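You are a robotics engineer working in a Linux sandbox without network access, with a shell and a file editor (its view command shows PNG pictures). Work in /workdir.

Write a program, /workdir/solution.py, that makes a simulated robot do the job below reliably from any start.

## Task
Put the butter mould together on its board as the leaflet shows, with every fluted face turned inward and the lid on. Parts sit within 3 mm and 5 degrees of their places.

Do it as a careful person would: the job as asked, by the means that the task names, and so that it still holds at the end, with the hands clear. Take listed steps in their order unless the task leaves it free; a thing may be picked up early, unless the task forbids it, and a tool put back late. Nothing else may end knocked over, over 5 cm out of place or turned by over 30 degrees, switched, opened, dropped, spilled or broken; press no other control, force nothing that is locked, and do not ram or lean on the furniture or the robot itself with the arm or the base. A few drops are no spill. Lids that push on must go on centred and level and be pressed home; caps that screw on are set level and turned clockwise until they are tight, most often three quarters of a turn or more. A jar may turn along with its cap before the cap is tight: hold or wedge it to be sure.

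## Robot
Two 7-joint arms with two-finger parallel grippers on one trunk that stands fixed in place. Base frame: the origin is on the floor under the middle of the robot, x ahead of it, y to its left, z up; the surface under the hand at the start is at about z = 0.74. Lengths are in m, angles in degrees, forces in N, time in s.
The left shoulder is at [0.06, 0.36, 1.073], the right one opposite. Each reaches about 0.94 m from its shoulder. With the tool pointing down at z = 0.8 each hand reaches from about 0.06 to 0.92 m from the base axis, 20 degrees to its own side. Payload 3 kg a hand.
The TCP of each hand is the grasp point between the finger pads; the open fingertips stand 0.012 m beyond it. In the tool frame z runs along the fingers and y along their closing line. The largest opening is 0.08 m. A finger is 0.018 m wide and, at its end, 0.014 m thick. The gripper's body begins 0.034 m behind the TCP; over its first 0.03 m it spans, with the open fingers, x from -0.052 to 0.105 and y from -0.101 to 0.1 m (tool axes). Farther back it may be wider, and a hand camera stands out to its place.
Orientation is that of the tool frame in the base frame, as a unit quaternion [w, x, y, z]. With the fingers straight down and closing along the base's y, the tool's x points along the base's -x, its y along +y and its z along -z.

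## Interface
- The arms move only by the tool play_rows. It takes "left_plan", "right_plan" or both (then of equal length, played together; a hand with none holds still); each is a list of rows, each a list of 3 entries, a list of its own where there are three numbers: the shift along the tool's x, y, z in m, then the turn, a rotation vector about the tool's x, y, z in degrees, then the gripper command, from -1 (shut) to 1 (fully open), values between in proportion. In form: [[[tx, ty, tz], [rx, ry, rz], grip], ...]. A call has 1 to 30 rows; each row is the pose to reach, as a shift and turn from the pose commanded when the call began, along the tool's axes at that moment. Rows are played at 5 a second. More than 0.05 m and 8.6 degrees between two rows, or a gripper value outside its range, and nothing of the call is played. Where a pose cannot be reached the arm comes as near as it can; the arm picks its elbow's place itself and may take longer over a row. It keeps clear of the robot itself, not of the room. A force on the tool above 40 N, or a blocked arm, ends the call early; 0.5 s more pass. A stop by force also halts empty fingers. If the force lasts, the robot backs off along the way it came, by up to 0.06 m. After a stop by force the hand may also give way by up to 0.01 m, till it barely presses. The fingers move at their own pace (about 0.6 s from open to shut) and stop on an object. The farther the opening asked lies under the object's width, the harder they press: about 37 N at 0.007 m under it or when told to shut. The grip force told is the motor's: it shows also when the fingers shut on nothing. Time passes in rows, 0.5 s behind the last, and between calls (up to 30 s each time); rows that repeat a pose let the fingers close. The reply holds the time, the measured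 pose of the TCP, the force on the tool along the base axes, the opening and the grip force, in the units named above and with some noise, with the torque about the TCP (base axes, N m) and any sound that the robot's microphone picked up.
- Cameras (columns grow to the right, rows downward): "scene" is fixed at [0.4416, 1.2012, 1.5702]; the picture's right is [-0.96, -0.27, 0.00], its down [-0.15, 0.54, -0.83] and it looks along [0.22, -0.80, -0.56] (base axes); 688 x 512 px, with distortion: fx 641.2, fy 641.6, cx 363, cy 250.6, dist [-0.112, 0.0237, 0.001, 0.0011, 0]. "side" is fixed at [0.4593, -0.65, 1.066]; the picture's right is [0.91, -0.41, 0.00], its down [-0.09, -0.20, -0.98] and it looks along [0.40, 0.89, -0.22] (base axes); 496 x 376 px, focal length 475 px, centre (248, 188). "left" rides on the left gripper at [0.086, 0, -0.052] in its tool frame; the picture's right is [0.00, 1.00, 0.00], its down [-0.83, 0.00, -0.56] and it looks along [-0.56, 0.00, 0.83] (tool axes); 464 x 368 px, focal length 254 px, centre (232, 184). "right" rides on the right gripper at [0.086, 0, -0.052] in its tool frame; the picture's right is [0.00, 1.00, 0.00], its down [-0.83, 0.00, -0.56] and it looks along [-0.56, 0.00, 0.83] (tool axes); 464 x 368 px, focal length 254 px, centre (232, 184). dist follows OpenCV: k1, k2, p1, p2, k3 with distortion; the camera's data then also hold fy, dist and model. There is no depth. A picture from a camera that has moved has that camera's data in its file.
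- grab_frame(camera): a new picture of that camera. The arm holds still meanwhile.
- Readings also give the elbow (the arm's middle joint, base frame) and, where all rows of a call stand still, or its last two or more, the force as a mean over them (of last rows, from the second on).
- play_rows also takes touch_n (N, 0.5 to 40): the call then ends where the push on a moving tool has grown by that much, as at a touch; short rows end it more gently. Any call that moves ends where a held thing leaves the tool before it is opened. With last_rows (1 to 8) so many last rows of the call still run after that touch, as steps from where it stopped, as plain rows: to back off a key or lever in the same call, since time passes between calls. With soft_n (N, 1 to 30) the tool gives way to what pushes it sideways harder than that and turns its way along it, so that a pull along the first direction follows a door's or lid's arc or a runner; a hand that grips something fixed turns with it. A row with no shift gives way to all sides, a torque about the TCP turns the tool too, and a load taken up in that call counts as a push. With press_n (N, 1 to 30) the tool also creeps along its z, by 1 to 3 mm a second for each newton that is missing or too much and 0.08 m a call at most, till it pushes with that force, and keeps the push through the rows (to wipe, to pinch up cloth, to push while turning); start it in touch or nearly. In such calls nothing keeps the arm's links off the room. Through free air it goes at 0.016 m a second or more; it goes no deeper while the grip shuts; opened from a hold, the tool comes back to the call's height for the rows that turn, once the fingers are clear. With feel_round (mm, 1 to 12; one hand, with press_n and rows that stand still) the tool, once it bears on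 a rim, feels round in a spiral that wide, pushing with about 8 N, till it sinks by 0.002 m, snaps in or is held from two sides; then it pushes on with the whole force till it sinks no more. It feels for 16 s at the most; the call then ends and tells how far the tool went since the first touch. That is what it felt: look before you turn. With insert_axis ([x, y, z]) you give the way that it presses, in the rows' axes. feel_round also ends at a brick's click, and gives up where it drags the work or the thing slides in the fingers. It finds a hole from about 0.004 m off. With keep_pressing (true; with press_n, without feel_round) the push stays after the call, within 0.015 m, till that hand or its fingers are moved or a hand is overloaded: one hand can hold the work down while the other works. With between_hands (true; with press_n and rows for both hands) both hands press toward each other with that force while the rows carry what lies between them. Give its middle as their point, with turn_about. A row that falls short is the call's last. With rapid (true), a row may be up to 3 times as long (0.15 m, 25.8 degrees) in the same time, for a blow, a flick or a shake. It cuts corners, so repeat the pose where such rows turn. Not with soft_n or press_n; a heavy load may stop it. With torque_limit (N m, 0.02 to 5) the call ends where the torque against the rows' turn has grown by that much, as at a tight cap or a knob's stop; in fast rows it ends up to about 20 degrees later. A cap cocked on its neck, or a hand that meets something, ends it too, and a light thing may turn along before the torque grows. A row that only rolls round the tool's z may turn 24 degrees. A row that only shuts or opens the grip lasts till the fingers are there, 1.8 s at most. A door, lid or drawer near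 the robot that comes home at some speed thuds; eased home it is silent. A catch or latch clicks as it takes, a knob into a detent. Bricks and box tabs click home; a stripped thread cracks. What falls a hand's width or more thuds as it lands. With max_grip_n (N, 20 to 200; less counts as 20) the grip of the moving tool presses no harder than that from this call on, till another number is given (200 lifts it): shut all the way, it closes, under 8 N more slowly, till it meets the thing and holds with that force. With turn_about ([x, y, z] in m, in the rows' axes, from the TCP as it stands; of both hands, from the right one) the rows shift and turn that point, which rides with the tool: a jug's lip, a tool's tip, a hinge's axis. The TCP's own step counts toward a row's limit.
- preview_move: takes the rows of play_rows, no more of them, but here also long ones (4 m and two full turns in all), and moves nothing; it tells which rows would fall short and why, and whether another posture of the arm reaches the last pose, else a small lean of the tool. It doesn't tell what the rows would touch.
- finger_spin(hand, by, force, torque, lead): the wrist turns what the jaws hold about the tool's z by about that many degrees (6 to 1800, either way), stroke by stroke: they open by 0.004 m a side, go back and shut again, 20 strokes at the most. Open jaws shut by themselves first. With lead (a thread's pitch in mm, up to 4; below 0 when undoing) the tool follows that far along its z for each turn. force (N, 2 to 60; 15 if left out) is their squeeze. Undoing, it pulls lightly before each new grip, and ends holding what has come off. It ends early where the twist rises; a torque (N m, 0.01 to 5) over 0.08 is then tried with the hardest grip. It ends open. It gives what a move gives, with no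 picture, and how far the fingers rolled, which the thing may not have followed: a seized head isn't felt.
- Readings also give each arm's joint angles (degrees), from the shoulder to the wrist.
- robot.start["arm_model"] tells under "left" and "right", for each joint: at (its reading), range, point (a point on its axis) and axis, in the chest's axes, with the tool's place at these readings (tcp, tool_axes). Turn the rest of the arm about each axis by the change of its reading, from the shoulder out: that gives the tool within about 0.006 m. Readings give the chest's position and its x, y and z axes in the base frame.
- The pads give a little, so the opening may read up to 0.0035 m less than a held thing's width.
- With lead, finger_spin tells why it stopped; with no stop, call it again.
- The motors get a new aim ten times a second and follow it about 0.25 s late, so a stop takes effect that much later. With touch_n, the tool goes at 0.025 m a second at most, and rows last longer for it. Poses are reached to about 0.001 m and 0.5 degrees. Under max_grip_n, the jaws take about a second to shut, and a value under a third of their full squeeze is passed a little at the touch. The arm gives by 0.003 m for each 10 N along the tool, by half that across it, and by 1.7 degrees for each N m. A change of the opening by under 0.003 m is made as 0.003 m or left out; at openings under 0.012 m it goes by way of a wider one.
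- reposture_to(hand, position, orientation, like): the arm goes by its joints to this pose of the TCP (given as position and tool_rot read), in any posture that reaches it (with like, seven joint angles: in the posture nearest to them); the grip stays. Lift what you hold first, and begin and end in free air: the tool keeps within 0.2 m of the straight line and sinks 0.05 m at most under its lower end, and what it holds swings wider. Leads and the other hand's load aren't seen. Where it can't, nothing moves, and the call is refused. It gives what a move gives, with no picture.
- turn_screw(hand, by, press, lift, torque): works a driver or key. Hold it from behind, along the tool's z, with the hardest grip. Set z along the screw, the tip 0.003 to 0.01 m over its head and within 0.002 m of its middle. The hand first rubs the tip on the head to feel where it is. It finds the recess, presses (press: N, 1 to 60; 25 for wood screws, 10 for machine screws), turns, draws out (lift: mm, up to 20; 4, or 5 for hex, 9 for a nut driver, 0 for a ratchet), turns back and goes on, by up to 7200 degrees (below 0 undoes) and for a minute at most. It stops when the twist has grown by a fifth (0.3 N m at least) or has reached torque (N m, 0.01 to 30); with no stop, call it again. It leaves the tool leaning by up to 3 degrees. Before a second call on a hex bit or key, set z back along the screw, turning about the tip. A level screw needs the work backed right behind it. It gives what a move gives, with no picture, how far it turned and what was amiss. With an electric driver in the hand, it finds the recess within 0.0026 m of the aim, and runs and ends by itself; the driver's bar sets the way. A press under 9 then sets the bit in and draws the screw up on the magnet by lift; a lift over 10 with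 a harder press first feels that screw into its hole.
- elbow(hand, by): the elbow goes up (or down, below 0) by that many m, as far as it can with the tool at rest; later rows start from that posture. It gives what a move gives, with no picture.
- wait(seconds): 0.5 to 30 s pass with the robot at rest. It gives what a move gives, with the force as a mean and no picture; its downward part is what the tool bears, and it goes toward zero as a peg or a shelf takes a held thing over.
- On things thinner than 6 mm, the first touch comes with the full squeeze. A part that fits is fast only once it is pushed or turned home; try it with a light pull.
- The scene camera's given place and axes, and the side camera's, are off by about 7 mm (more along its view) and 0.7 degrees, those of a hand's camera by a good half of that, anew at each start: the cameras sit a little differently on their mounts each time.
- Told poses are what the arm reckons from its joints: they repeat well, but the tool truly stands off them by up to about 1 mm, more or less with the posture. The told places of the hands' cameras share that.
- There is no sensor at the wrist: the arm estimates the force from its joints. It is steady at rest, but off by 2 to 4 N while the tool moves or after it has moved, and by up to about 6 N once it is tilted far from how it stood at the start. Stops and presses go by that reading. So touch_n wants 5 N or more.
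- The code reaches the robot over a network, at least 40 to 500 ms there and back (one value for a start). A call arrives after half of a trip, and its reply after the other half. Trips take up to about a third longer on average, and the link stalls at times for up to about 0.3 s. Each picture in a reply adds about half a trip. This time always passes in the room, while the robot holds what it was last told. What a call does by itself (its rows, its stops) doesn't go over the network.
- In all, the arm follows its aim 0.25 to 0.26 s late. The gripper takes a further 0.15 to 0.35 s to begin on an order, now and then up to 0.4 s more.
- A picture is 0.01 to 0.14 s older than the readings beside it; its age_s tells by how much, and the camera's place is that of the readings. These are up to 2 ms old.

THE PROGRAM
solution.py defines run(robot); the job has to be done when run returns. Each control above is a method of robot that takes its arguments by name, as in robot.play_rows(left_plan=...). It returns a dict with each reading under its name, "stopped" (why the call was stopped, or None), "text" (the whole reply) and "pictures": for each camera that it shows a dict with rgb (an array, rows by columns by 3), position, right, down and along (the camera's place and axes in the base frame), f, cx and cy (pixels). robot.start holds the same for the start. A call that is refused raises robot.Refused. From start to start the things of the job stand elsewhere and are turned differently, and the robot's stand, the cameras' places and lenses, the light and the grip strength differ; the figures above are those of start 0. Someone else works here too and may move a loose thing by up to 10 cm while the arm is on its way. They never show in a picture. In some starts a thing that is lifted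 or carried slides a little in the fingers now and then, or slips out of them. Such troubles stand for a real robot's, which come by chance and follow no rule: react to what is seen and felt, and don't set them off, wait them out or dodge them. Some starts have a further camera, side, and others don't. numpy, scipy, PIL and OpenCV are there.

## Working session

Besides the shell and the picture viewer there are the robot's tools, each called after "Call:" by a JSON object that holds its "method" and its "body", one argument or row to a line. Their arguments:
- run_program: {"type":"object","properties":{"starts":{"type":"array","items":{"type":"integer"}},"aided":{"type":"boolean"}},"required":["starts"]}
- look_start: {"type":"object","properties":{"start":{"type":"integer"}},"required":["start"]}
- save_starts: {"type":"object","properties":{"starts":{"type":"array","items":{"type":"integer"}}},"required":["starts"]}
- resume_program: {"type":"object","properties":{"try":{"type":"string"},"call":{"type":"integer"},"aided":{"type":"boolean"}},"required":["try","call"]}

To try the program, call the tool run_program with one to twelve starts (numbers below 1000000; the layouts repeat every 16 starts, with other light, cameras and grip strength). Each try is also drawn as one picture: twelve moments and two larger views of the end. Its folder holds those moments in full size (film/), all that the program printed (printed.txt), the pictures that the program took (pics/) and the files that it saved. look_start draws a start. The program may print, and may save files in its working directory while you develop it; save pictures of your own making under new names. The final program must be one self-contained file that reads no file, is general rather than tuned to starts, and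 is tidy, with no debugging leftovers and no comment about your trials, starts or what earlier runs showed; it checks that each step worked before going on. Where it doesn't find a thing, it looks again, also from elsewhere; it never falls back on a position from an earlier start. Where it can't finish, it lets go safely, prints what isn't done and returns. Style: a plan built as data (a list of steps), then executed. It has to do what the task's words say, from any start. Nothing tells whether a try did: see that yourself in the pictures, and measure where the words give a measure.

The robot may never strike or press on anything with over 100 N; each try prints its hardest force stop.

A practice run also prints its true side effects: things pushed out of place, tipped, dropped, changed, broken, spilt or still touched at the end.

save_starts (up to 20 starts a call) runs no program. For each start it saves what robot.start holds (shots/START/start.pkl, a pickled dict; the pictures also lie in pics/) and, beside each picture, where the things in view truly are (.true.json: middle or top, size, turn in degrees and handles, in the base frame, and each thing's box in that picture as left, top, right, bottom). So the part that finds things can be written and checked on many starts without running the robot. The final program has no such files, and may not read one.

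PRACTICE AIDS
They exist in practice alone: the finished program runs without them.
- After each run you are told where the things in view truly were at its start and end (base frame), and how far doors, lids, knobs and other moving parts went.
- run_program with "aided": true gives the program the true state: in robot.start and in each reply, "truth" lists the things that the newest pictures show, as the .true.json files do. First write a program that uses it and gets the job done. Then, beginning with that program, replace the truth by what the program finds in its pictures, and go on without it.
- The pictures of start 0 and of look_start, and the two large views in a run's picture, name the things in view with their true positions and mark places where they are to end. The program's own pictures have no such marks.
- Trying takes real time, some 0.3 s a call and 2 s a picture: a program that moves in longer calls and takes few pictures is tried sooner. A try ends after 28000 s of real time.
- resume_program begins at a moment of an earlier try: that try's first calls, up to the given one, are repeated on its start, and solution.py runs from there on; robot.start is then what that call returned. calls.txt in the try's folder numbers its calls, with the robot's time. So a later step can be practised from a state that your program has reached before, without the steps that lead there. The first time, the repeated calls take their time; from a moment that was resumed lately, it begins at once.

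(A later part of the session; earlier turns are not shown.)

```bash
cd /workdir; cat src/f_work.py
```

```text
# ---------------------------------------------------------------- the work

def into_groove(toward):
    """A long side's way into its groove: one corner first, then up against the walls, then upright."""
    sx, sy = np.where(toward[:2] < 0, -1, 1)
    corner = shift(sx * 0.085, sy * 0.006)
    stages = ((-2.5, -2.5, 12, 2, 10), (-2.5, -2.5, 3.8, 2, 10), (1.5, 1, 3.3, 2, 10), (1.3, 0.5, 1, 2, 6),
              (1, 0.5, 0.5, 0, 3), (0.7, 0.5, -1.5, 0, 0))
    return [corner @ shift(sx * x * MM, sy * y * MM, z * MM) @ turn(-sy * roll, sx * pitch) @ inv(corner)
            for x, y, z, pitch, roll in stages]


def straight_down(depth):
    return lambda toward: [shift(z=depth + 0.006), shift(z=-0.003)]


# A step is done when so many parts of its shape are seated. Its entry gives the part's poses on the
# way in, from the seat; a part that stops higher than the margin has met something on that way.
Step = namedtuple("Step", "task shape count entry margin")
PLAN = (
    Step("stand the first long side in its groove", SIDE, 1, into_groove, 2.2 * MM),
    Step("stand the second long side in its groove", SIDE, 2, into_groove, 2.2 * MM),
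    Step("lap the first short end over the sides", END, 1, straight_down(0.048), 6 * MM),
    Step("lap the second short end over the sides", END, 2, straight_down(0.048), 6 * MM),
    Step("put the lid on", LID, 1, straight_down(0.01), 4 * MM),
)
MOST_MOVES = 40
STOP_COST = 15


class Fitter(Bench):
    """Carries out the plan's steps."""

    def steps_left(self):
        shapes = [thing.shape for thing in self.seated()]
        return [step for step in PLAN if shapes.count(step.shape) < step.count]

    def advance(self, step):
        """Make one move: a part into its seat for this step, or else into a handier place."""
        if drag := self.board_drag():
            return self.drag(drag)
        due = [earlier.shape for earlier in PLAN[:PLAN.index(step) + 1]]
        seated = [thing for thing in self.seated() if thing.shape in due]
        loose = [thing for thing in self.things if thing.shape is not BOARD and thing not in seated]
        strays = sorted((thing for thing in loose if not thing.on_table), key=lambda thing: -thing.middle[2])
        things = strays or [thing for thing in loose if thing.shape is step.shape]
        seats = {thing: self.open_seats(thing) if thing.shape is step.shape else [] for thing in things}
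        for thing in things:
            self.face(thing)
        moves = (self.choose(thing, seats[thing], rests(thing.shape), self.obstacles(thing)) for thing in things)
        move = next(filter(None, moves), None) if strays else cheapest(moves)
        if not move:
            return self.drag(self.choose_drag(things[0], seats[things[0]]))
        self.take(move)
        if any(move.goal is seat for seat in seats[move.thing]):
            self.seat(move.arm, inv(self.board.pose) @ move.goal, step)
            self.inspect(move.thing)
        else:
            self.set_down(move.arm, move.goal)
            if not move.thing.on_table:
                self.survey()

    def open_seats(self, thing):
        """The seats for a thing that no other part takes up or lies across."""
        taken = [self.seat_of(other) for other in self.seated() if other is not thing]
        blocking = self.clutter(thing, self.board, *self.seated())
        seats = [self.board.pose @ seat for seat in SEATS[thing.shape] if not any(seat is other for other in taken)]
        return [seat for seat in seats if thing.shape.solid.at(shift(z=[0, 0.04]) @ seat).gap(blocking).min() > 4 * MM]

    def choose(self, thing, seats, kinds_of_rest, obstacles, tries=10):
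        """The first move of the best way to a seat, with stops on the table if need be; or None."""
        holds = [find_holds(arm, thing, grasps, obstacles) for arm in self.arms for grasps in GRASPS[thing.shape]]
        if not any(len(hold.tools) for hold in holds):
            return None
        move = best_move(holds, seats, obstacles) if thing.faced else None
        for kind, kind_of_rest in enumerate(kinds_of_rest):
            if move:
                break
            options = []
            for first in islice(self.moves_aside(holds, kind_of_rest, obstacles), tries):
                rested = Thing(thing.shape, first.goal, faced=True)
                onward = self.choose(rested, seats, kinds_of_rest[:kind], obstacles, 2) if seats or kind else first
                if onward:
                    options.append(first._replace(cost=first.cost + onward.cost + STOP_COST))
            move = cheapest(options)
        return move

    def moves_aside(self, holds, kind_of_rest, obstacles):
        """Moves to open spots of the table, those near both the part and the board first."""
        thing = holds[0].thing
        x, y, yaw = grid(np.arange(0.45, 0.8, 0.05), np.arange(-0.45, 0.46, 0.05), range(0, 360, 30))
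        spots = ((shift(x, y, TABLE_Z) @ turn(z=yaw))[:, None] @ kind_of_rest).reshape(-1, 4, 4)
        room = Boxes(thing.shape.solid.poses, thing.shape.solid.halves + 0.04)
        off_table = shift(z=0.041 * abs(kind_of_rest[0, 2, :3]).sum())
        spots = spots[room.at(off_table @ spots).gap(obstacles) > 0]
        way = sum(norm(spots[:, :3, 3] - place) for place in (thing.middle, self.board.middle, (0.5, 0, TABLE_Z)))
        for spot in spots[np.argsort(way + NOISE.normal(0, 0.06, len(way)))[:60]]:
            if move := best_move(holds, [spot], obstacles):
                yield move

    def choose_drag(self, thing, seats):
        """A level drag after which a thing can be gripped, or else the drag that gains it the most room."""
        obstacles, clutter = self.obstacles(thing), self.clutter(thing)
        level_ways = ways = slides(thing, clutter, clutter)
        if not thing.on_table:
            below = np.array([[*thing.middle[:2], TABLE_Z]])
            level_ways = [way for way in slides(thing, clutter, self.clutter(thing, self.board))
                          if not self.board.solid.distance(carry_points(way[-1], below)).any()]
        for way in level_ways[:12]:
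            drag, slid = find_drag(self.arms, thing, way, obstacles), Thing(thing.shape, way[-1] @ thing.pose, True)
            if drag and self.choose(slid, seats, rests(thing.shape), obstacles, 2):
                return drag
        for way in ways:
            if drag := find_drag(self.arms, thing, way, obstacles):
                return drag
        raise Trouble(f"no way was found to get at the {thing.shape.name}")

    def in_reach(self, board, spare):
        """Whether every seat of a board in this pose could be worked at, even a little farther off."""
        board, built = shift(spare) @ board, [TABLE, *self.leaflet]
        for shape, seats in SEATS.items():
            tools, costs, width, _ = GRASPS[shape][0]
            for seat, twin in (seats, seats[::-1]):
                obstacles = Boxes.joined([*built, BOARD.solid.at(board), shape.solid.at(board @ twin)]
                                         if shape is not LID else built)
                if all(np.isinf(work_cost(arm, board @ seat @ tools, slack(width), obstacles, costs)).all()
                       for arm in self.arms):
                    return False
            built += [shape.solid.at(board @ seat) for seat in seats]
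        return True

    def board_drag(self):
        """A drag that brings the bare board within reach, if it needs one."""
        board, clutter = self.board, self.clutter(self.board)
        if not all(thing.on_table for thing in self.things) or self.in_reach(board.pose, 0.008):
            return None
        ways = sorted(slides(board, clutter, clutter), key=lambda way: norm(way[-1, :3, 3]))
        drags = (find_drag(self.arms, board, way, self.obstacles(board))
                 for way in ways if self.in_reach(way[-1] @ board.pose, 0.025))
        return next(filter(None, drags), None)

    def drag(self, drag):
        """Slide a part along under the fingertips, and see where it has got to."""
        _, arm, thing, tools = drag
        arm.opening = 0
        self.travel(arm, shift(z=0.015) @ tools[0] @ APPROACH)
        self.confirm(arm, thing)
        arm.follow(glide(arm.pose, shift(z=0.015) @ tools[0]))
        if not arm.feel(shift(z=-0.02) @ tools[0], force=6):
            raise Trouble(f"the {thing.shape.name} was not felt")
        start = arm.pose
        arm.play(tools[1:] @ inv(tools[0]) @ start, press_n=10, insert_axis=(-start[2, :3]).tolist())
        thing.pose = shift(z=start[2, 3] - arm.pose[2, 3]) @ arm.pose @ inv(start) @ thing.pose
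        arm.follow(glide(arm.pose, shift(z=0.015) @ arm.pose @ APPROACH))
        self.confirm(arm, thing)

    def confirm(self, arm, thing):
        """Make sure by eye of where a thing lies."""
        views, leeways = [arm.look()], (resting(thing, 2 * MM, 2), tumbling(thing, MM, 0.5))
        if not any(track(views, thing, leeway, self.things, 0.5) for leeway in leeways):
            raise Trouble(f"the {thing.shape.name} is not where it was")

    def take(self, move):
        """Come over a part, make sure of it by eye, grip it and lift it."""
        arm, thing = move.arm, move.thing
        arm.opening = wide(move.width)
        self.travel(arm, thing.pose @ move.reach @ APPROACH)
        for _ in range(3):
            self.confirm(arm, thing)
            reach = thing.pose @ move.reach
            distance, angle = apart(arm.pose, reach)
            if distance < 2.5 * MM and angle < 3:
                break
            if arm.feel(reach @ shift(z=-min(distance, 0.04)), reach, force=10):
                raise Trouble(f"the {arm.name} hand touched something on its way to the {thing.shape.name}")
        arm.grip(0)
        if not -0.004 < arm.width - move.width < 0.002:
            raise Trouble(f"the fingers closed to {arm.width / MM:.0f} mm on the {thing.shape.name}")
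        arm.held, arm.in_hand = thing, inv(move.tool)
        arm.follow(glide(arm.pose, shift(z=0.015) @ arm.pose))

    def seat(self, arm, seat, step):
        """Bring the held part into its seat, pushing gently, and let go."""
        thing = arm.held
        way_in = seat @ step.entry((inv(self.board.pose @ seat) @ [*arm.shoulder, 1])[:3])
        above = shift(z=way_in[0, 2, 3] + 0.008 - seat[2, 3]) @ seat
        for _ in range(2):
            self.track_mould([self.carry(arm, self.board.pose @ above)])
            first, *rest = self.board.pose @ way_in @ inv(arm.in_hand)
            arm.follow(glide(arm.pose, first))
            arm.feel(*rest, force=10)
            error = twist(inv(self.board.pose @ seat) @ thing.pose)
            if error[2] < step.margin and norm(error[3:]) < 3:
                return self.let_go(arm)
            arm.follow(glide(arm.pose, shift(z=above[2, 3] - seat[2, 3] - error[2]) @ arm.pose))
        raise Trouble(f"the {thing.shape.name} did not go into its seat")

    def set_down(self, arm, spot):
        """Stand the held part on the table."""
        thing = arm.held
        self.carry(arm, shift(z=0.02) @ spot)
        arm.feel(*shift(z=[0.008, -0.002]) @ spot @ inv(arm.in_hand), force=6)
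        self.let_go(arm)
        thing.pose = spot

    def let_go(self, arm):
        arm.held = None
        arm.grip(max(arm.opening, slack(arm.width)))
        arm.follow(glide(arm.pose, arm.pose @ APPROACH))

    def inspect(self, thing):
        """Check by eye that a part sits in its seat, with its flutes inward."""
        facing = bearing(-thing.pose[:3, 1])
        view = self.look_at(thing.middle, facing) or self.look_at(thing.middle, facing + 180)
        if not view:
            raise Trouble(f"the {thing.shape.name} could not be looked at")
        self.track_mould([view])
        found = track([view], thing, Freedom(thing.pose, np.array([MM, MM, 2 * MM, 2, 1, 1])), self.things, 0.5)
        if thing.shape is not LID and fluting([view], thing, self.things) < -0.5:
            thing.pose = thing.pose @ turn(z=180)
        if not found or self.seat_of(thing) is None:
            raise Trouble(f"the {thing.shape.name} does not sit right")

    def put_away(self, arm):
        """Put the held part down on an open spot, or else right where it is."""
        thing, tools = arm.held, inv(arm.in_hand)[None]
        holds, obstacles = [Holds(arm, thing, tools, tools, np.zeros(1), arm.width)], self.obstacles(thing)
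        moves = (move for kind in rests(thing.shape) for move in self.moves_aside(holds, kind, obstacles))
        for move in islice(moves, 3):
            try:
                self.travel(arm, shift(z=0.04) @ move.goal @ tools[0])
                break
            except Trouble:
                if not arm.held:
                    raise
        arm.feel(shift(z=TABLE_Z - arm.pose[2, 3]) @ arm.pose, force=6)
        self.let_go(arm)

    def free_hands(self):
        """Put down what is still held, and back away from the table."""
        for arm in self.arms:
            if arm.held:
                self.put_away(arm)
            elif arm.pose[2, 3] < TABLE_Z + 0.12:
                self.let_go(arm)


def finish(fitter):
    """Work until the plan is done or too much has gone wrong."""
    shaken = True
    for _ in range(MOST_MOVES):
        try:
            if shaken:
                fitter.free_hands()
                fitter.survey()
            shaken = False
            if not fitter.steps_left():
                return
            fitter.advance(fitter.steps_left()[0])
        except Trouble as trouble:
            print(f"Looking again: {trouble}.")
            shaken = True
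            if fitter.busy:
                fitter.busy.mishaps.append(fitter.busy.pose)


def run(robot):
    fitter = Fitter(robot)
    finish(fitter)
    try:
        fitter.free_hands()
        for arm in fitter.arms:
            fitter.park(arm)
    except Trouble as trouble:
        print(f"The hands are not back at rest: {trouble}.")
    for step in fitter.steps_left():
        print(f"Not done: {step.task}.")
```

```bash
cd /workdir; cat src/e_bench.py
```

```text
# ---------------------------------------------------------------- the bench

# Survey poses: x, y toward the arm's own side, heading, and the lean of the fingers.
SURVEYS = (((0.70, 0.42, -40, 15), (0.79, 0.25, -120, 10), (0.66, 0.08, 0, 15)),
           ((0.60, 0.40, -60, 5), (0.74, 0.12, -150, 5), (0.58, 0.00, -20, 10)))
# How far a held part may lie off a guess at it, about the tool's axes.
PLAY_OF_KNOB = (2 * MM, 0.4 * MM, 2 * MM, 1.5, 1.5, 2)
PLAY_OF_PLATE = (1.5 * MM, 0.3 * MM, 1.5 * MM, 0.2, 0.4, 0.2)


class Bench:
    """The table as the robot knows it, and the looking that keeps this knowledge fresh."""

    def __init__(self, robot):
        link = Link(robot)
        self.arms = [Arm(link, name) for name in HANDS]
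        self.things, self.views, self.leaflet, self.busy = [], [], [], None

    @property
    def board(self):
        return next((thing for thing in self.things if thing.shape is BOARD), None)

    def clutter(self, *but):
        """What stands on the table, but for the things given."""
        return Boxes.joined([*self.leaflet, *[thing.solid for thing in self.things if thing not in but]])

    def obstacles(self, *but):
        return Boxes.joined([TABLE, self.clutter(*but)])

    def seat_of(self, thing):
        """The seat that a thing sits in, the right way round, or None."""
        for seat in SEATS.get(thing.shape, ()) if self.board else ():
            ideal = Thing(thing.shape, self.board.pose @ seat)
            if thing.faced and norm(thing.middle - ideal.middle) < 2.5 * MM and apart(thing.pose, ideal.pose)[1] < 4:
                return seat
        return None

    def seated(self):
        held = [arm.held for arm in self.arms]
        return [thing for thing in self.things if self.seat_of(thing) is not None and thing not in held]

    def travel(self, arm, goal):
        """Bring a hand to a pose, with the other one out of the way."""
        if self.busy is not arm:
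            self.park(next(other for other in self.arms if other is not arm))
        if arm.contorted and not arm.held:
            self.park(arm)
        self.busy = arm
        arm.follow(find_route(arm, goal, self.obstacles(arm.held)))

    def carry(self, arm, pose):
        """Bring the held part to a pose, with a look at it before it passes over anything. Returns the last look."""
        for _ in range(8):
            route = find_route(arm, pose @ inv(arm.in_hand), self.obstacles(arm.held))
            sagged = arm.held.shape.solid.at(shift(z=-0.025) @ route @ arm.in_hand)
            over = [(sagged.gap(thing.solid) < 4 * MM).argmax() for thing in self.things if thing is not arm.held]
            leg = min([rows for rows in over if 2 < rows < len(route) - 2], default=len(route))
            arm.follow(route[:leg])
            view = arm.look()
            self.track_held(arm, view)
            if norm(arm.held.pose[:3, 3] - pose[:3, 3]) < 6 * MM and leg == len(route):
                return view
        raise Trouble(f"the {arm.held.shape.name} could not be brought to its place")

    def park(self, arm):
        rest = shift(0.62, arm.side * 0.58, 1.05) @ POINT_DOWN
        if apart(arm.pose, rest)[0] > 0.02:
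            arm.follow(find_route(arm, rest, self.obstacles(arm.held)))
        if arm.contorted:
            arm.straighten()

    def survey(self):
        """Look the table over; closer and from elsewhere too, if a part is not found."""
        self.views = []
        for poses, enough in zip(SURVEYS, (0.66, 0.52)):
            self.sweep(poses)
            self.leaflet = self.leaflet or find_leaflet(self.views)
            for thing in sorted(self.things, key=lambda thing: (thing.shape is not BOARD, self.certainty(thing))) * 2:
                self.find_again(thing)
            missing = self.find_new()
            doubtful = [thing for thing in self.things if self.certainty(thing) < enough]
            if not missing and not doubtful:
                return
            for thing, heading in product(doubtful[:2], (0, 120, -120)):
                self.views += filter(None, [self.look_at(thing.middle, heading)])
        raise Trouble("not found: " + ", ".join(shape.name for shape in missing + [t.shape for t in doubtful]))

    def sweep(self, poses):
        for arm in sorted(self.arms, key=lambda arm: arm is not self.busy):
            arm.opening = 0.08
            for x, y, heading, lean in poses:
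                place = shift(x, arm.side * y, 1.04) @ turn(z=arm.side * heading)
                self.travel(arm, place @ POINT_DOWN @ turn(y=lean))
                self.views.append(arm.look())
                self.views[-1].note_table_tone()

    def certainty(self, thing):
        return match(self.views, thing, self.things)[0]

    def rating(self, guess, known):
        """How well the pictures bear a guess out; less if the known things leave no room for it."""
        solid = Boxes.joined([TABLE, *[thing.solid for thing in known]])
        return match(self.views, guess, known)[0] + 20 * min(guess.solid.gap(solid) + 3 * MM, 0) + 0.05 * guess.on_table

    def find_new(self):
        """Search the table for the parts not seen yet, and learn the cameras' mounts. Returns what is missing."""
        missing = list(PARTS)
        for thing in self.things:
            missing.remove(thing.shape)
        for shape in missing[:]:
            guesses = find_on_table(self.views, shape, self.things)
            if guess := max(guesses, key=lambda guess: self.rating(guess, self.things), default=None):
                things = [*self.things, guess]
                fit(self.views, {thing: resting(thing, 0.01, 3) for thing in things}, things, True, (8, 6, 4, 2, 1.5))
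                if match(self.views, guess, things)[0] > 0.66:
                    self.things = things
                    missing.remove(shape)
        return missing

    def find_again(self, thing):
        """Follow a known thing, or search for it if it has left its place. The board takes its load along."""
        before, leeway = thing.pose, resting if thing.on_table else tumbling
        load = [other for other in self.things if thing.shape is BOARD and not other.on_table]
        track(self.views, thing, leeway(thing, MM, 1), self.things, 0.5)
        certainty = self.certainty(thing)
        if certainty < 0.75 or not thing.on_table and self.seat_of(thing) is None:
            known = [other for other in self.things if other is not thing and self.certainty(other) > 0.25]
            guesses = [*find_on_table(self.views, thing.shape, known)]
            if certainty < 0.75 and thing.shape is not BOARD:
                guesses += find_anywhere(self.views, thing.shape, known, thing.middle)
            guess = max(guesses, key=lambda guess: self.rating(guess, known), default=None)
            if guess and self.rating(guess, known) > max(certainty + (0.12 if thing.on_table else 0.05), 0.4):
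                thing.pose, thing.faced = guess.pose, guess.faced
        if thing.shape is LID and not thing.on_table:
            thing.pose = knob_side(self.views, thing, self.things)
        if thing.shape is BOARD and apart(before, thing.pose)[1] > 90:
            thing.pose = thing.pose @ turn(z=180)
        for other in load:
            other.pose = thing.pose @ inv(before) @ other.pose

    def face(self, thing):
        """Find out which face of a wall is fluted, by closer looks if the survey doesn't show it."""
        if thing.faced:
            return
        verdict = fluting(self.views, thing, self.things)
        for side in (1, -1):
            if abs(verdict) < 0.8:
                view = self.look_at(thing.middle, bearing(-side * thing.pose[:3, 1]))
                if view and track([view], thing, resting(thing, 2 * MM, 2), self.things):
                    verdict += fluting([view], thing, self.things)
        if abs(verdict) >= 0.8:
            thing.pose, thing.faced = thing.pose @ turn(z=0 if verdict > 0 else 180), True

    def look_at(self, target, heading):
        """A slanting picture of a point, by the hand that gets there best; None if neither does."""
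        options = [(*viewpoint(arm, target, heading, self.obstacles()), arm) for arm in self.arms]
        cost, tool, arm = min(options, key=lambda option: option[0] + 3 * (option[2] is not self.busy))
        if not np.isfinite(cost):
            return None
        arm.opening = 0.08
        self.travel(arm, tool)
        return arm.look()

    def track_mould(self, views):
        """Follow the board together with what is seated on it."""
        members = [self.board, *self.seated()]
        mould, before = merged(members), self.board.pose
        others = [thing for thing in self.things if thing not in members]
        track(views, mould, resting(mould, 1.5 * MM, 1), others, 0.5)
        if match(views, mould, others)[0] < 0.2:
            raise Trouble("the board is not where it was")
        for thing in members:
            thing.pose = mould.pose @ inv(before) @ thing.pose

    def track_held(self, arm, view):
        """Measure how a part lies in the fingers, where it may have slid."""
        thing, gripped, pads = arm.held, arm.held.pose, arm.pose @ shift(z=PAD)
        by_knob = thing.shape is LID and arm.width > 0.022
        play = Freedom(pads, np.array(PLAY_OF_KNOB if by_knob else PLAY_OF_PLATE))
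        found = []
        for x, z in product(np.arange(-18, 19, 6) * MM, np.arange(-4, 25, 4) * MM):
            thing.pose = pads @ shift(x, 0, z) @ inv(pads) @ gripped
            fit([view], {thing: play}, self.things)
            slid = norm(twist(inv(pads) @ thing.pose @ inv(gripped) @ pads)[:3]) > 2.5 * MM
            found.append((support(view, thing, self.things) - 6 * slid, slid, thing.pose))
        _, slid, thing.pose = max(found, key=lambda guess: guess[0])
        seen = match([view], thing, self.things)[0] > 0.45
        if not seen or not (slid or by_knob):
            thing.pose = gripped
        if not seen:
            raise Trouble(f"the {thing.shape.name} is not seen in the fingers")
        arm.in_hand = inv(arm.pose) @ thing.pose
```

```bash
cd /workdir; cat src/a_geometry.py src/b_arm.py
```

```text
"""Put the butter mould together on its board.

The hand cameras find the parts by fitting their known outlines to the pictures. PLAN lists
the leaflet's steps; each is planned for reach and clearance, carried out, and checked by eye.
Lengths are in m, angles in degrees, and poses are 4 x 4 matrices in the base frame.
"""
from collections import namedtuple
from itertools import islice, product, repeat

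import cv2
import numpy as np
from scipy.ndimage import gaussian_filter
from scipy.spatial.transform import Rotation

TABLE_Z = 0.74
HANDS = ("left", "right")
MM = 0.001


class Trouble(Exception):
    """A step went wrong in a way that a fresh look and another attempt may mend."""


# ---------------------------------------------------------------- poses and boxes

def frame(rotation=np.eye(3), position=(0, 0, 0)):
    rotation, position = np.asarray(rotation, float), np.asarray(position, float)
    pose = np.zeros(np.broadcast_shapes(rotation.shape[:-2], position.shape[:-1]) + (4, 4))
    pose[..., :3, :3], pose[..., :3, 3], pose[..., 3, 3] = rotation, position, 1
    return pose


def shift(x=0, y=0, z=0):
    return frame(position=np.stack(np.broadcast_arrays(x, y, z), -1))


def turn(x=0, y=0, z=0):
    """The pose that turns by this rotation vector."""
    vector = np.stack(np.broadcast_arrays(x, y, z), -1).astype(float)
    matrix = Rotation.from_rotvec(vector.reshape(-1, 3), degrees=True).as_matrix()
    return frame(matrix.reshape(vector.shape + (3,)))


def inv(pose):
    back = np.swapaxes(pose[..., :3, :3], -1, -2)
    return frame(back, -(back @ pose[..., :3, 3:])[..., 0])


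def twist(pose):
    """A pose as six numbers: its shift and its rotation vector."""
    vector = Rotation.from_matrix(pose[..., :3, :3]).as_rotvec(degrees=True)
    return np.concatenate([pose[..., :3, 3], vector], -1)


def untwist(six):
    six = np.moveaxis(np.asarray(six, float), -1, 0)
    return shift(*six[:3]) @ turn(*six[3:])


def apart(a, b):
    """Distance and angle between two poses."""
    six = twist(inv(a) @ b)
    return norm(six[:3]), norm(six[3:])


def unlikeness(a, b):
    """One measure of how two poses differ: 1 is 0.1 m, or about 40 degrees."""
    return np.linalg.norm((a - b) * (1, 1, 1, 10), axis=(-1, -2))


def carry_points(pose, points):
    return points @ np.swapaxes(pose[..., :3, :3], -1, -2) + pose[..., None, :3, 3]


def norm(vectors):
    return np.linalg.norm(vectors, axis=-1)


def unit(vectors):
    return vectors / (norm(vectors)[..., None] + 1e-12)


def dot(a, b):
    return (a * b).sum(-1)


def wrap(angle):
    return (angle + 180) % 360 - 180


def bearing(vector):
    return np.degrees(np.arctan2(vector[..., 1], vector[..., 0]))


def grid(*axes):
    """Every combination of the given values, one array for each axis."""
    return np.array(list(product(*axes)), float).T


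class Boxes(namedtuple("Boxes", "poses halves")):
    """A solid made of boxes."""

    @classmethod
    def spanning(cls, *spans):
        """Boxes from their spans (x0, x1, y0, y1, z0, z1) in mm."""
        spans = np.array(spans, float).reshape(-1, 3, 2) * MM
        return cls(frame(position=spans.mean(2)), np.ptp(spans, axis=2) / 2)

    @classmethod
    def joined(cls, solids):
        poses, halves = zip(cls.spanning(), *solids)
        return cls(np.concatenate(poses), np.concatenate(halves))

    def at(self, pose):
        return Boxes(pose[..., None, :, :] @ self.poses, self.halves)

    def distance(self, points):
        """From each of (..., n, 3) points to each box, as (..., box, n)."""
        local = carry_points(inv(self.poses), points[..., None, :, :])
        return norm(np.maximum(abs(local) - self.halves[:, None], 0))

    def gap(self, other):
        """Clearance to another solid, for each of this one's poses; below 0 they overlap."""
        gaps = other.distance(self.poses[..., :3, 3]) - norm(self.halves)
        *which, theirs, mine = near = np.nonzero(gaps < 0.03)
        relative = inv(other.poses)[theirs] @ self.poses[(*which, mine)]
        rot, t = relative[:, :3, :3], relative[:, :3, 3]
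        size, a, b = abs(rot), other.halves[theirs], self.halves[mine]
        exact = np.maximum((abs(t) - a - dot(size, b[:, None])).max(1),
                           (abs((rot * t[..., None]).sum(1)) - b - (size * a[..., None]).sum(1)).max(1))
        for i, j in product(range(3), repeat=2):
            i1, i2, j1, j2 = (i + 1) % 3, (i + 2) % 3, (j + 1) % 3, (j + 2) % 3
            across = (abs(t[:, i2] * rot[:, i1, j] - t[:, i1] * rot[:, i2, j])
                      - a[:, i1] * size[:, i2, j] - a[:, i2] * size[:, i1, j]
                      - b[:, j1] * size[:, i, j2] - b[:, j2] * size[:, i, j1])
            length = np.sqrt(np.maximum(1 - rot[:, i, j] ** 2, 0))
            exact = np.maximum(exact, np.where(length > 0.05, across / np.maximum(length, 0.05), -1))
        gaps[near] = exact
        return gaps.min((-1, -2), initial=1)

    def hides(self, eye, points):
        """Which points this solid hides from the eye."""
        into = inv(self.poses)
        origin = carry_points(into, eye[None])
        ray = carry_points(into, points) - origin + 1e-12
        half = (self.halves - 0.4 * MM)[:, None]
        one, two = (-half - origin) / ray, (half - origin) / ray
        enter, leave = np.minimum(one, two).max(-1), np.maximum(one, two).min(-1)
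        return ((enter < leave) & (enter < 1) & (leave > 0)).any(0)


# ---------------------------------------------------------------- the parts
# A part's origin is under its middle; x runs along it, z up, and a wall's flutes face +y.

Edges = namedtuple("Edges", "points along face_a face_b rim")


class Shape:
    def __init__(self, name, size, solid, edges):
        self.name, self.size, self.solid, self.edges = name, size, solid, edges


def edge(start, end, face_a, face_b, rim=False):
    """Sample points on the edge between two faces; beyond a rim lies a dark hollow."""
    start, end = np.array(start, float), np.array(end, float)
    length = norm(end - start)
    if length < 5:
        return []
    places = np.linspace(2.5, length - 2.5, max(3, int(length / 5))) / length
    return [((start + s * (end - start)) * MM, (end - start) / length, face_a, face_b, rim) for s in places]


def prism_edges(profile, half):
    """The edges of a counterclockwise (x, z) profile in mm, drawn out to y = +-half."""
    corners = np.array([(x, 0, z) for x, z in profile], float)
    runs = unit(np.roll(corners, -1, 0) - corners)
    normals = np.cross(runs, (0, -1, 0))
    y, samples = np.array([0, 1.0, 0]), []
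    for i, corner in enumerate(corners):
        samples += edge(corner - half * y, corner + half * y, normals[i - 1], normals[i])
        for side in (y, -y):
            samples += edge(corner + half * side, corners[(i + 1) % len(corners)] + half * side, normals[i], side)
    return samples


def make_shape(name, size, spans, samples):
    return Shape(name, np.array(size) * MM, Boxes.spanning(*spans), Edges(*map(np.array, zip(*samples))))


def make_wall(name, length, height, notch_x, notched_on_top):
    """A 12 mm plate with two chamfered notches, 13 mm wide and 24 mm deep."""
    end, inner, outer, chamfer = length / 2, notch_x - 6.5, notch_x + 6.5, 1.5
    half = [(inner - chamfer, 0), (inner, chamfer), (inner, 24), (outer, 24), (outer, chamfer),
            (outer + chamfer, 0), (end, 0), (end, height)]
    profile = half + [(-x, z) for x, z in half[::-1]]
    spans = [(-end, end, 24, height), (-inner, inner, 0, 25), (outer, end, 0, 25), (-end, -outer, 0, 25)]
    if notched_on_top:
        profile = [(-x, height - z) for x, z in profile]
        spans = [(x0, x1, height - z1, height - z0) for x0, x1, z0, z1 in spans]
    return make_shape(name, (length, 12, height), [(x0, x1, -6, 6, z0, z1) for x0, x1, z0, z1 in spans],
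                      prism_edges(profile, 6))


def make_board():
    samples = prism_edges([(-105, 0), (105, 0), (105, 20), (-105, 20)], 70)
    for y in (-36, 36):
        corners = np.array([(-86, y - 6.5, 20), (86, y - 6.5, 20), (86, y + 6.5, 20), (-86, y + 6.5, 20)])
        for start, end in zip(corners, np.roll(corners, -1, 0)):
            samples += edge(start, end, (0, 0, 1), unit(np.cross((0, 0, 1), end - start)), rim=True)
    return make_shape("board", (210, 140, 20), [(-105, 105, -70, 70, 0, 20)], samples)


def make_knob():
    """The rims of the lid's knob, in the lid's frame."""
    up, samples = np.array([0, 0, 1.0]), []
    for out, along, *_ in np.swapaxes(turn(z=np.arange(0, 360, 15))[:, :3, :3], 1, 2):
        faces = up, unit(out + up), out, unit(out - up)
        for (radius, z), above, below in zip(((10, 48), (14, 44), (14, 35)), faces, faces[1:]):
            samples.append(((radius * out + z * up) * MM, along, above, below, False))
    return make_shape("knob", (28, 28, 48), [(-66, 66, -41, 41, 10, 18)], samples)


BOARD = make_board()
KNOB = make_knob()
SIDE = make_wall("long side", 170, 54, 61, True)
END = make_wall("short end", 112, 48, 36, False)
LID = make_shape("lid", (132, 82, 18),
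                 [(-66, 66, -41, 41, 10, 18), (-54, 54, -29, 29, 0, 11), (-14, 14, -14, 14, 17, 48)],
                 prism_edges([(-65.8, 10.4), (65.8, 10.4), (65.8, 17.8), (-65.8, 17.8)], 40.9))
PARTS = (BOARD, LID, SIDE, SIDE, END, END)

# Where the parts belong, in the board's frame, with the flutes turned inward.
SEATS = {
    SIDE: (shift(0, -0.036, 0.014), shift(0, 0.036, 0.014) @ turn(z=180)),
    END: (shift(0.061, 0, 0.02) @ turn(z=90), shift(-0.061, 0, 0.02) @ turn(z=-90)),
    LID: (shift(z=0.058), shift(z=0.058) @ turn(z=180)),
}

# The leaflet's frame is at the middle of its foot; it leans back toward its +x.
LEAFLET_LEAN = turn(y=27)
LEAFLET = Boxes.spanning((-9, 120, -218, 218, 0, 310)).at(LEAFLET_LEAN)
TABLE = Boxes.spanning((250, 1500, -1000, 1000, -100, 0)).at(shift(z=TABLE_Z))


class Thing:
    """A part, with where it was last seen and whether its fluted face is known."""

    def __init__(self, shape, pose, faced=False):
        self.shape, self.pose = shape, pose
        self.faced = faced or shape in (BOARD, LID)

    @property
    def solid(self):
        return self.shape.solid.at(self.pose)

    @property
    def middle(self):
        return (self.pose @ shift(z=self.shape.size[2] / 2))[:3, 3]

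    @property
    def on_table(self):
        """Whether it rests squarely on the table."""
        up = abs(self.pose[2, :3])
        return up.max() > 0.998 and self.middle[2] - self.shape.size[up.argmax()] / 2 < TABLE_Z + 3 * MM


def rests(shape):
    """The ways to put a part down, the handiest kind first: upright, on end, flat.

    A lid may also be let go leaning on a long edge, to tip onto its plug.
    """
    if shape is BOARD:
        return [turn(z=[0])]
    if shape is LID:
        return [turn(z=[0]), shift(z=0.025) @ turn(x=[50, -50])]
    length, thickness, height = shape.size
    middle = shift(z=-height / 2)
    return [turn(z=[0]), shift(z=length / 2) @ turn(y=[90, -90]) @ middle,
            shift(z=thickness / 2) @ turn(x=[90, -90]) @ middle]


def merged(things):
    """One rigid thing made of several, in the first one's frame."""
    first, edges = things[0], []
    poses = [inv(first.pose) @ thing.pose for thing in things]
    for thing, pose in zip(things, poses):
        others = Boxes.joined(other.solid for other in things if other is not thing)
        bare = others.distance(carry_points(thing.pose, thing.shape.edges.points)).min(0, initial=1) > 1.5 * MM
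        points, *directions, rim = (column[bare] for column in thing.shape.edges)
        edges.append([carry_points(pose, points), *[way @ pose[:3, :3].T for way in directions], rim])
    solid = Boxes.joined(thing.shape.solid.at(pose) for thing, pose in zip(things, poses))
    return Thing(Shape("mould", first.shape.size, solid, Edges(*map(np.concatenate, zip(*edges)))), first.pose)


# ---------------------------------------------------------------- the arms

POINT_DOWN = turn(y=180)
ELBOW_UP = [0, 10, 0, 110, 0, 60, 0]
PAD = 0.004  # the middle of the pads lies this far beyond the TCP
CAMERA = shift(0.086, 0, -0.052) @ turn(y=-34.26)  # its z is the line of sight
HAND_BODY = Boxes.spanning((-21, 21, -101, 101, -50, -34), (-31, 31, -101, 101, -105, -48),
                           (-52, -28, -17, 17, -82, -44), (72, 111, -16, 16, -82, -46),
                           (28, 80, -8, 8, -96, -66), (-46, 46, -95, 95, -155, -105),
                           (-52, 52, -52, 52, -295, -155))


def fingers(opening):
    inner = opening / 2 / MM
    spans = [(-9.5, 9.5, inner, inner + 14.5, -6, 12), (-11, 11, inner + 7, inner + 27, -36, -6)]
    return Boxes.spanning(*spans, *[(x0, x1, -y1, -y0, z0, z1) for x0, x1, y0, y1, z0, z1 in spans])


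def hand_solid(opening):
    return Boxes.joined([HAND_BODY, fingers(opening)])


def lean_and_heading(pose):
    """Split a tool pose into a level rotation vector and a turn about the vertical."""
    axis = np.cross((0, 0, -1), pose[:3, 2])
    lean = unit(axis) * np.degrees(np.arctan2(norm(axis), -pose[2, 2]))
    return lean, bearing(-(turn(*-lean) @ pose)[:3, 0])


def glide(start, end, long_way=False, step=0.035, angle=7.0):
    """Poses on the straight way from start to end, easing in and out."""
    (lean0, head0), (lean1, head1) = lean_and_heading(start), lean_and_heading(end)
    swing = wrap(head1 - head0)
    swing -= 360 * np.sign(swing) * long_way
    rows = max(norm(end[:3, 3] - start[:3, 3]) / step, (abs(swing) + norm(lean1 - lean0)) / angle)
    count = int(np.ceil(rows)) + (2 if rows > 1 else 0)
    speed = np.ones(max(count, 1))
    speed[[0, -1]] = 0.4
    s = np.cumsum(speed)[:, None] / speed.sum()
    return (frame(position=start[:3, 3] + s * (end[:3, 3] - start[:3, 3]))
            @ turn(*(lean0 + s * (lean1 - lean0)).T) @ turn(z=head0 + s[:, 0] * swing) @ POINT_DOWN)


class Arm:
    """One arm: what it can reach, and its moves by tool poses."""

    def __init__(self, link, name):
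        self.link, self.name, self.opening = link, name, 0.08
        self.camera, self.held, self.in_hand, self.mishaps = Camera(), None, None, []
        model = link.start["arm_model"][name]
        points, tool_z = np.array(model["point"]), np.array(model["tool_axes"][2])
        self.shoulder = points[0] + link.start["chest position"]
        self.upper, self.fore = norm(points[3] - points[1]), norm(points[4] - points[3])
        to_tool = model["tcp"] - points[4]
        self.length = to_tool @ tool_z
        self.offset = norm(to_tool - self.length * tool_z)
        self.roll_sign = np.sign(tool_z @ model["axis"][6])
        self.roll_range = model["range"][6]
        self.side = np.sign(self.shoulder[1])

    @property
    def pose(self):
        w, x, y, z = self.link.readings[self.name + "_tool_rot"]
        return frame(Rotation.from_quat([x, y, z, w]).as_matrix(), self.link.readings[self.name + "_position"])

    @property
    def width(self):
        return self.link.readings[self.name + "_width"]

    @property
    def contorted(self):
        """Whether the elbow has swung far from where the reach is reckoned with it."""
        swing, _, upper_roll = self.link.readings[self.name + "_joint angles"][:3]
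        return abs(swing) > 90 or abs(upper_roll) > 50

    def straighten(self):
        """Bring the elbow back up, with the hand in free air."""
        readings = self.link.readings
        self.link.call("reposture_to", hand=self.name, position=readings[self.name + "_position"],
                       orientation=readings[self.name + "_tool_rot"], like=ELBOW_UP)

    def posture(self, poses):
        """With the elbow up: the wrist's place, the spare reach, and the wrist joints' spare angle."""
        z = poses[..., :3, 2]
        behind = poses[..., :3, 3] - self.length * z - self.shoulder
        forearm = unit(behind)
        for _ in range(6):
            outward = unit(forearm - dot(forearm, z)[..., None] * z)
            wrist = behind - self.offset * outward
            span, line = norm(wrist), unit(wrist)
            hinge = unit(np.cross((0, 0, 1), line))
            cosine = (span ** 2 + self.fore ** 2 - self.upper ** 2) / (2 * span * self.fore)
            droop = (np.arccos(np.clip(cosine, -1, 1)) + np.radians(12.1))[..., None]
            forearm = np.cos(droop) * line + np.sin(droop) * np.cross(hinge, line)
        back = -poses[..., :3, 0]
        roll = self.roll_sign * np.degrees(np.arctan2(dot(np.cross(outward, back), z), dot(outward, back)))
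        low, high = self.roll_range
        rolled = abs(wrap(roll - (low + high) / 2))
        bend = np.degrees(np.arccos(np.clip(dot(forearm, z), -1, 1)))
        twisted = np.degrees(np.arccos(np.clip(dot(np.cross(outward, z), hinge), -1, 1)))
        spare_angle = np.minimum.reduce([(high - low) / 2 - rolled, 2 * (bend - 5), 130 - twisted])
        return wrist + self.shoulder, np.minimum(self.upper + self.fore - span, span - 0.3), spare_angle

    def strain(self, poses):
        """A cost of nearing the arm's limits or a pose where things went wrong; infinite out of reach."""
        _, reach, angle = self.posture(poses)
        cost = np.clip(1 - reach / 0.025, 0, 1) ** 2 * 3 + np.clip(1 - angle / 30, 0, 1) ** 2 * 3
        cost += sum(3 * np.maximum(1 - unlikeness(poses, mishap), 0) for mishap in self.mishaps)
        return np.where((reach > 0.5 * MM) & (angle > 6), cost, np.inf)

    def clearance(self, poses, opening, obstacles):
        """How far the hand and the wrist stay from the obstacles at each pose."""
        wrist = Boxes.spanning((-55, 55, -55, 55, -60, 60)).at(frame(position=self.posture(poses)[0]))
        return np.minimum(hand_solid(opening).at(poses).gap(obstacles), wrist.gap(obstacles))

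    def rows(self, poses):
        grip = self.opening / 0.04 - 1
        return {self.name + "_plan": [[six[:3].tolist(), six[3:].tolist(), grip]
                                      for six in twist(inv(self.pose) @ np.array(poses))]}

    def play(self, poses, **limits):
        """Go through the poses. Returns why the arm stopped early, or None."""
        for first in range(0, len(poses), 22):
            stopped = self.link.call("play_rows", **self.rows(poses[first:first + 22]), **limits)["stopped"]
            if self.held:
                part, part.pose = self.held, self.pose @ self.in_hand
                if self.width < 0.005 or "left the tool" in (stopped or ""):
                    self.held = None
                    raise Trouble(f"the {part.shape.name} slipped out of the {self.name} hand")
            if stopped:
                return stopped
        return None

    def follow(self, poses):
        """Go through free air and come to rest at the last pose."""
        goal = poses[-1]
        for _ in range(3):
            stopped = self.play([*poses, goal])
            if stopped:
                raise Trouble(f"the {self.name} hand {stopped}")
            distance, angle = apart(self.pose, goal)
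            if distance < 0.005 and angle < 2.5:
                return
            poses = glide(self.pose, goal)
        raise Trouble(f"the {self.name} hand fell short by {distance / MM:.0f} mm and {angle:.0f} degrees")

    def feel(self, *poses, force=8):
        """Go slowly by way of the poses. Returns whether something was touched.

        The force reading can jump in free air, so a stop only counts once the hand gets no farther.
        """
        way = np.concatenate([glide(a, b, step=0.005, angle=2) for a, b in zip([self.pose, *poses], poses)])
        for attempt in range(6):
            before = self.pose
            if not self.play(way, touch_n=force):
                return False
            if attempt and apart(before, self.pose)[0] < 2 * MM:
                break
            way = way[min(unlikeness(way, self.pose).argmin() + 1, len(way) - 1):]
        return True

    def grip(self, opening):
        self.opening = opening
        self.play([self.pose] * 4)

    def look(self):
        picture = self.link.call("grab_frame", camera=self.name)["pictures"][self.name]
        return View(self.camera, picture, fingers(self.width).at(self.pose))


class Link:
    """The robot, with its latest readings."""

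    def __init__(self, robot):
        self.robot, self.start, self.readings = robot, robot.start, dict(robot.start)

    def call(self, control, **arguments):
        try:
            reply = getattr(self.robot, control)(**arguments)
        except self.robot.Refused as refusal:
            raise Trouble(f"{control} was refused: {refusal}") from None
        self.readings.update(reply)
        return reply
```

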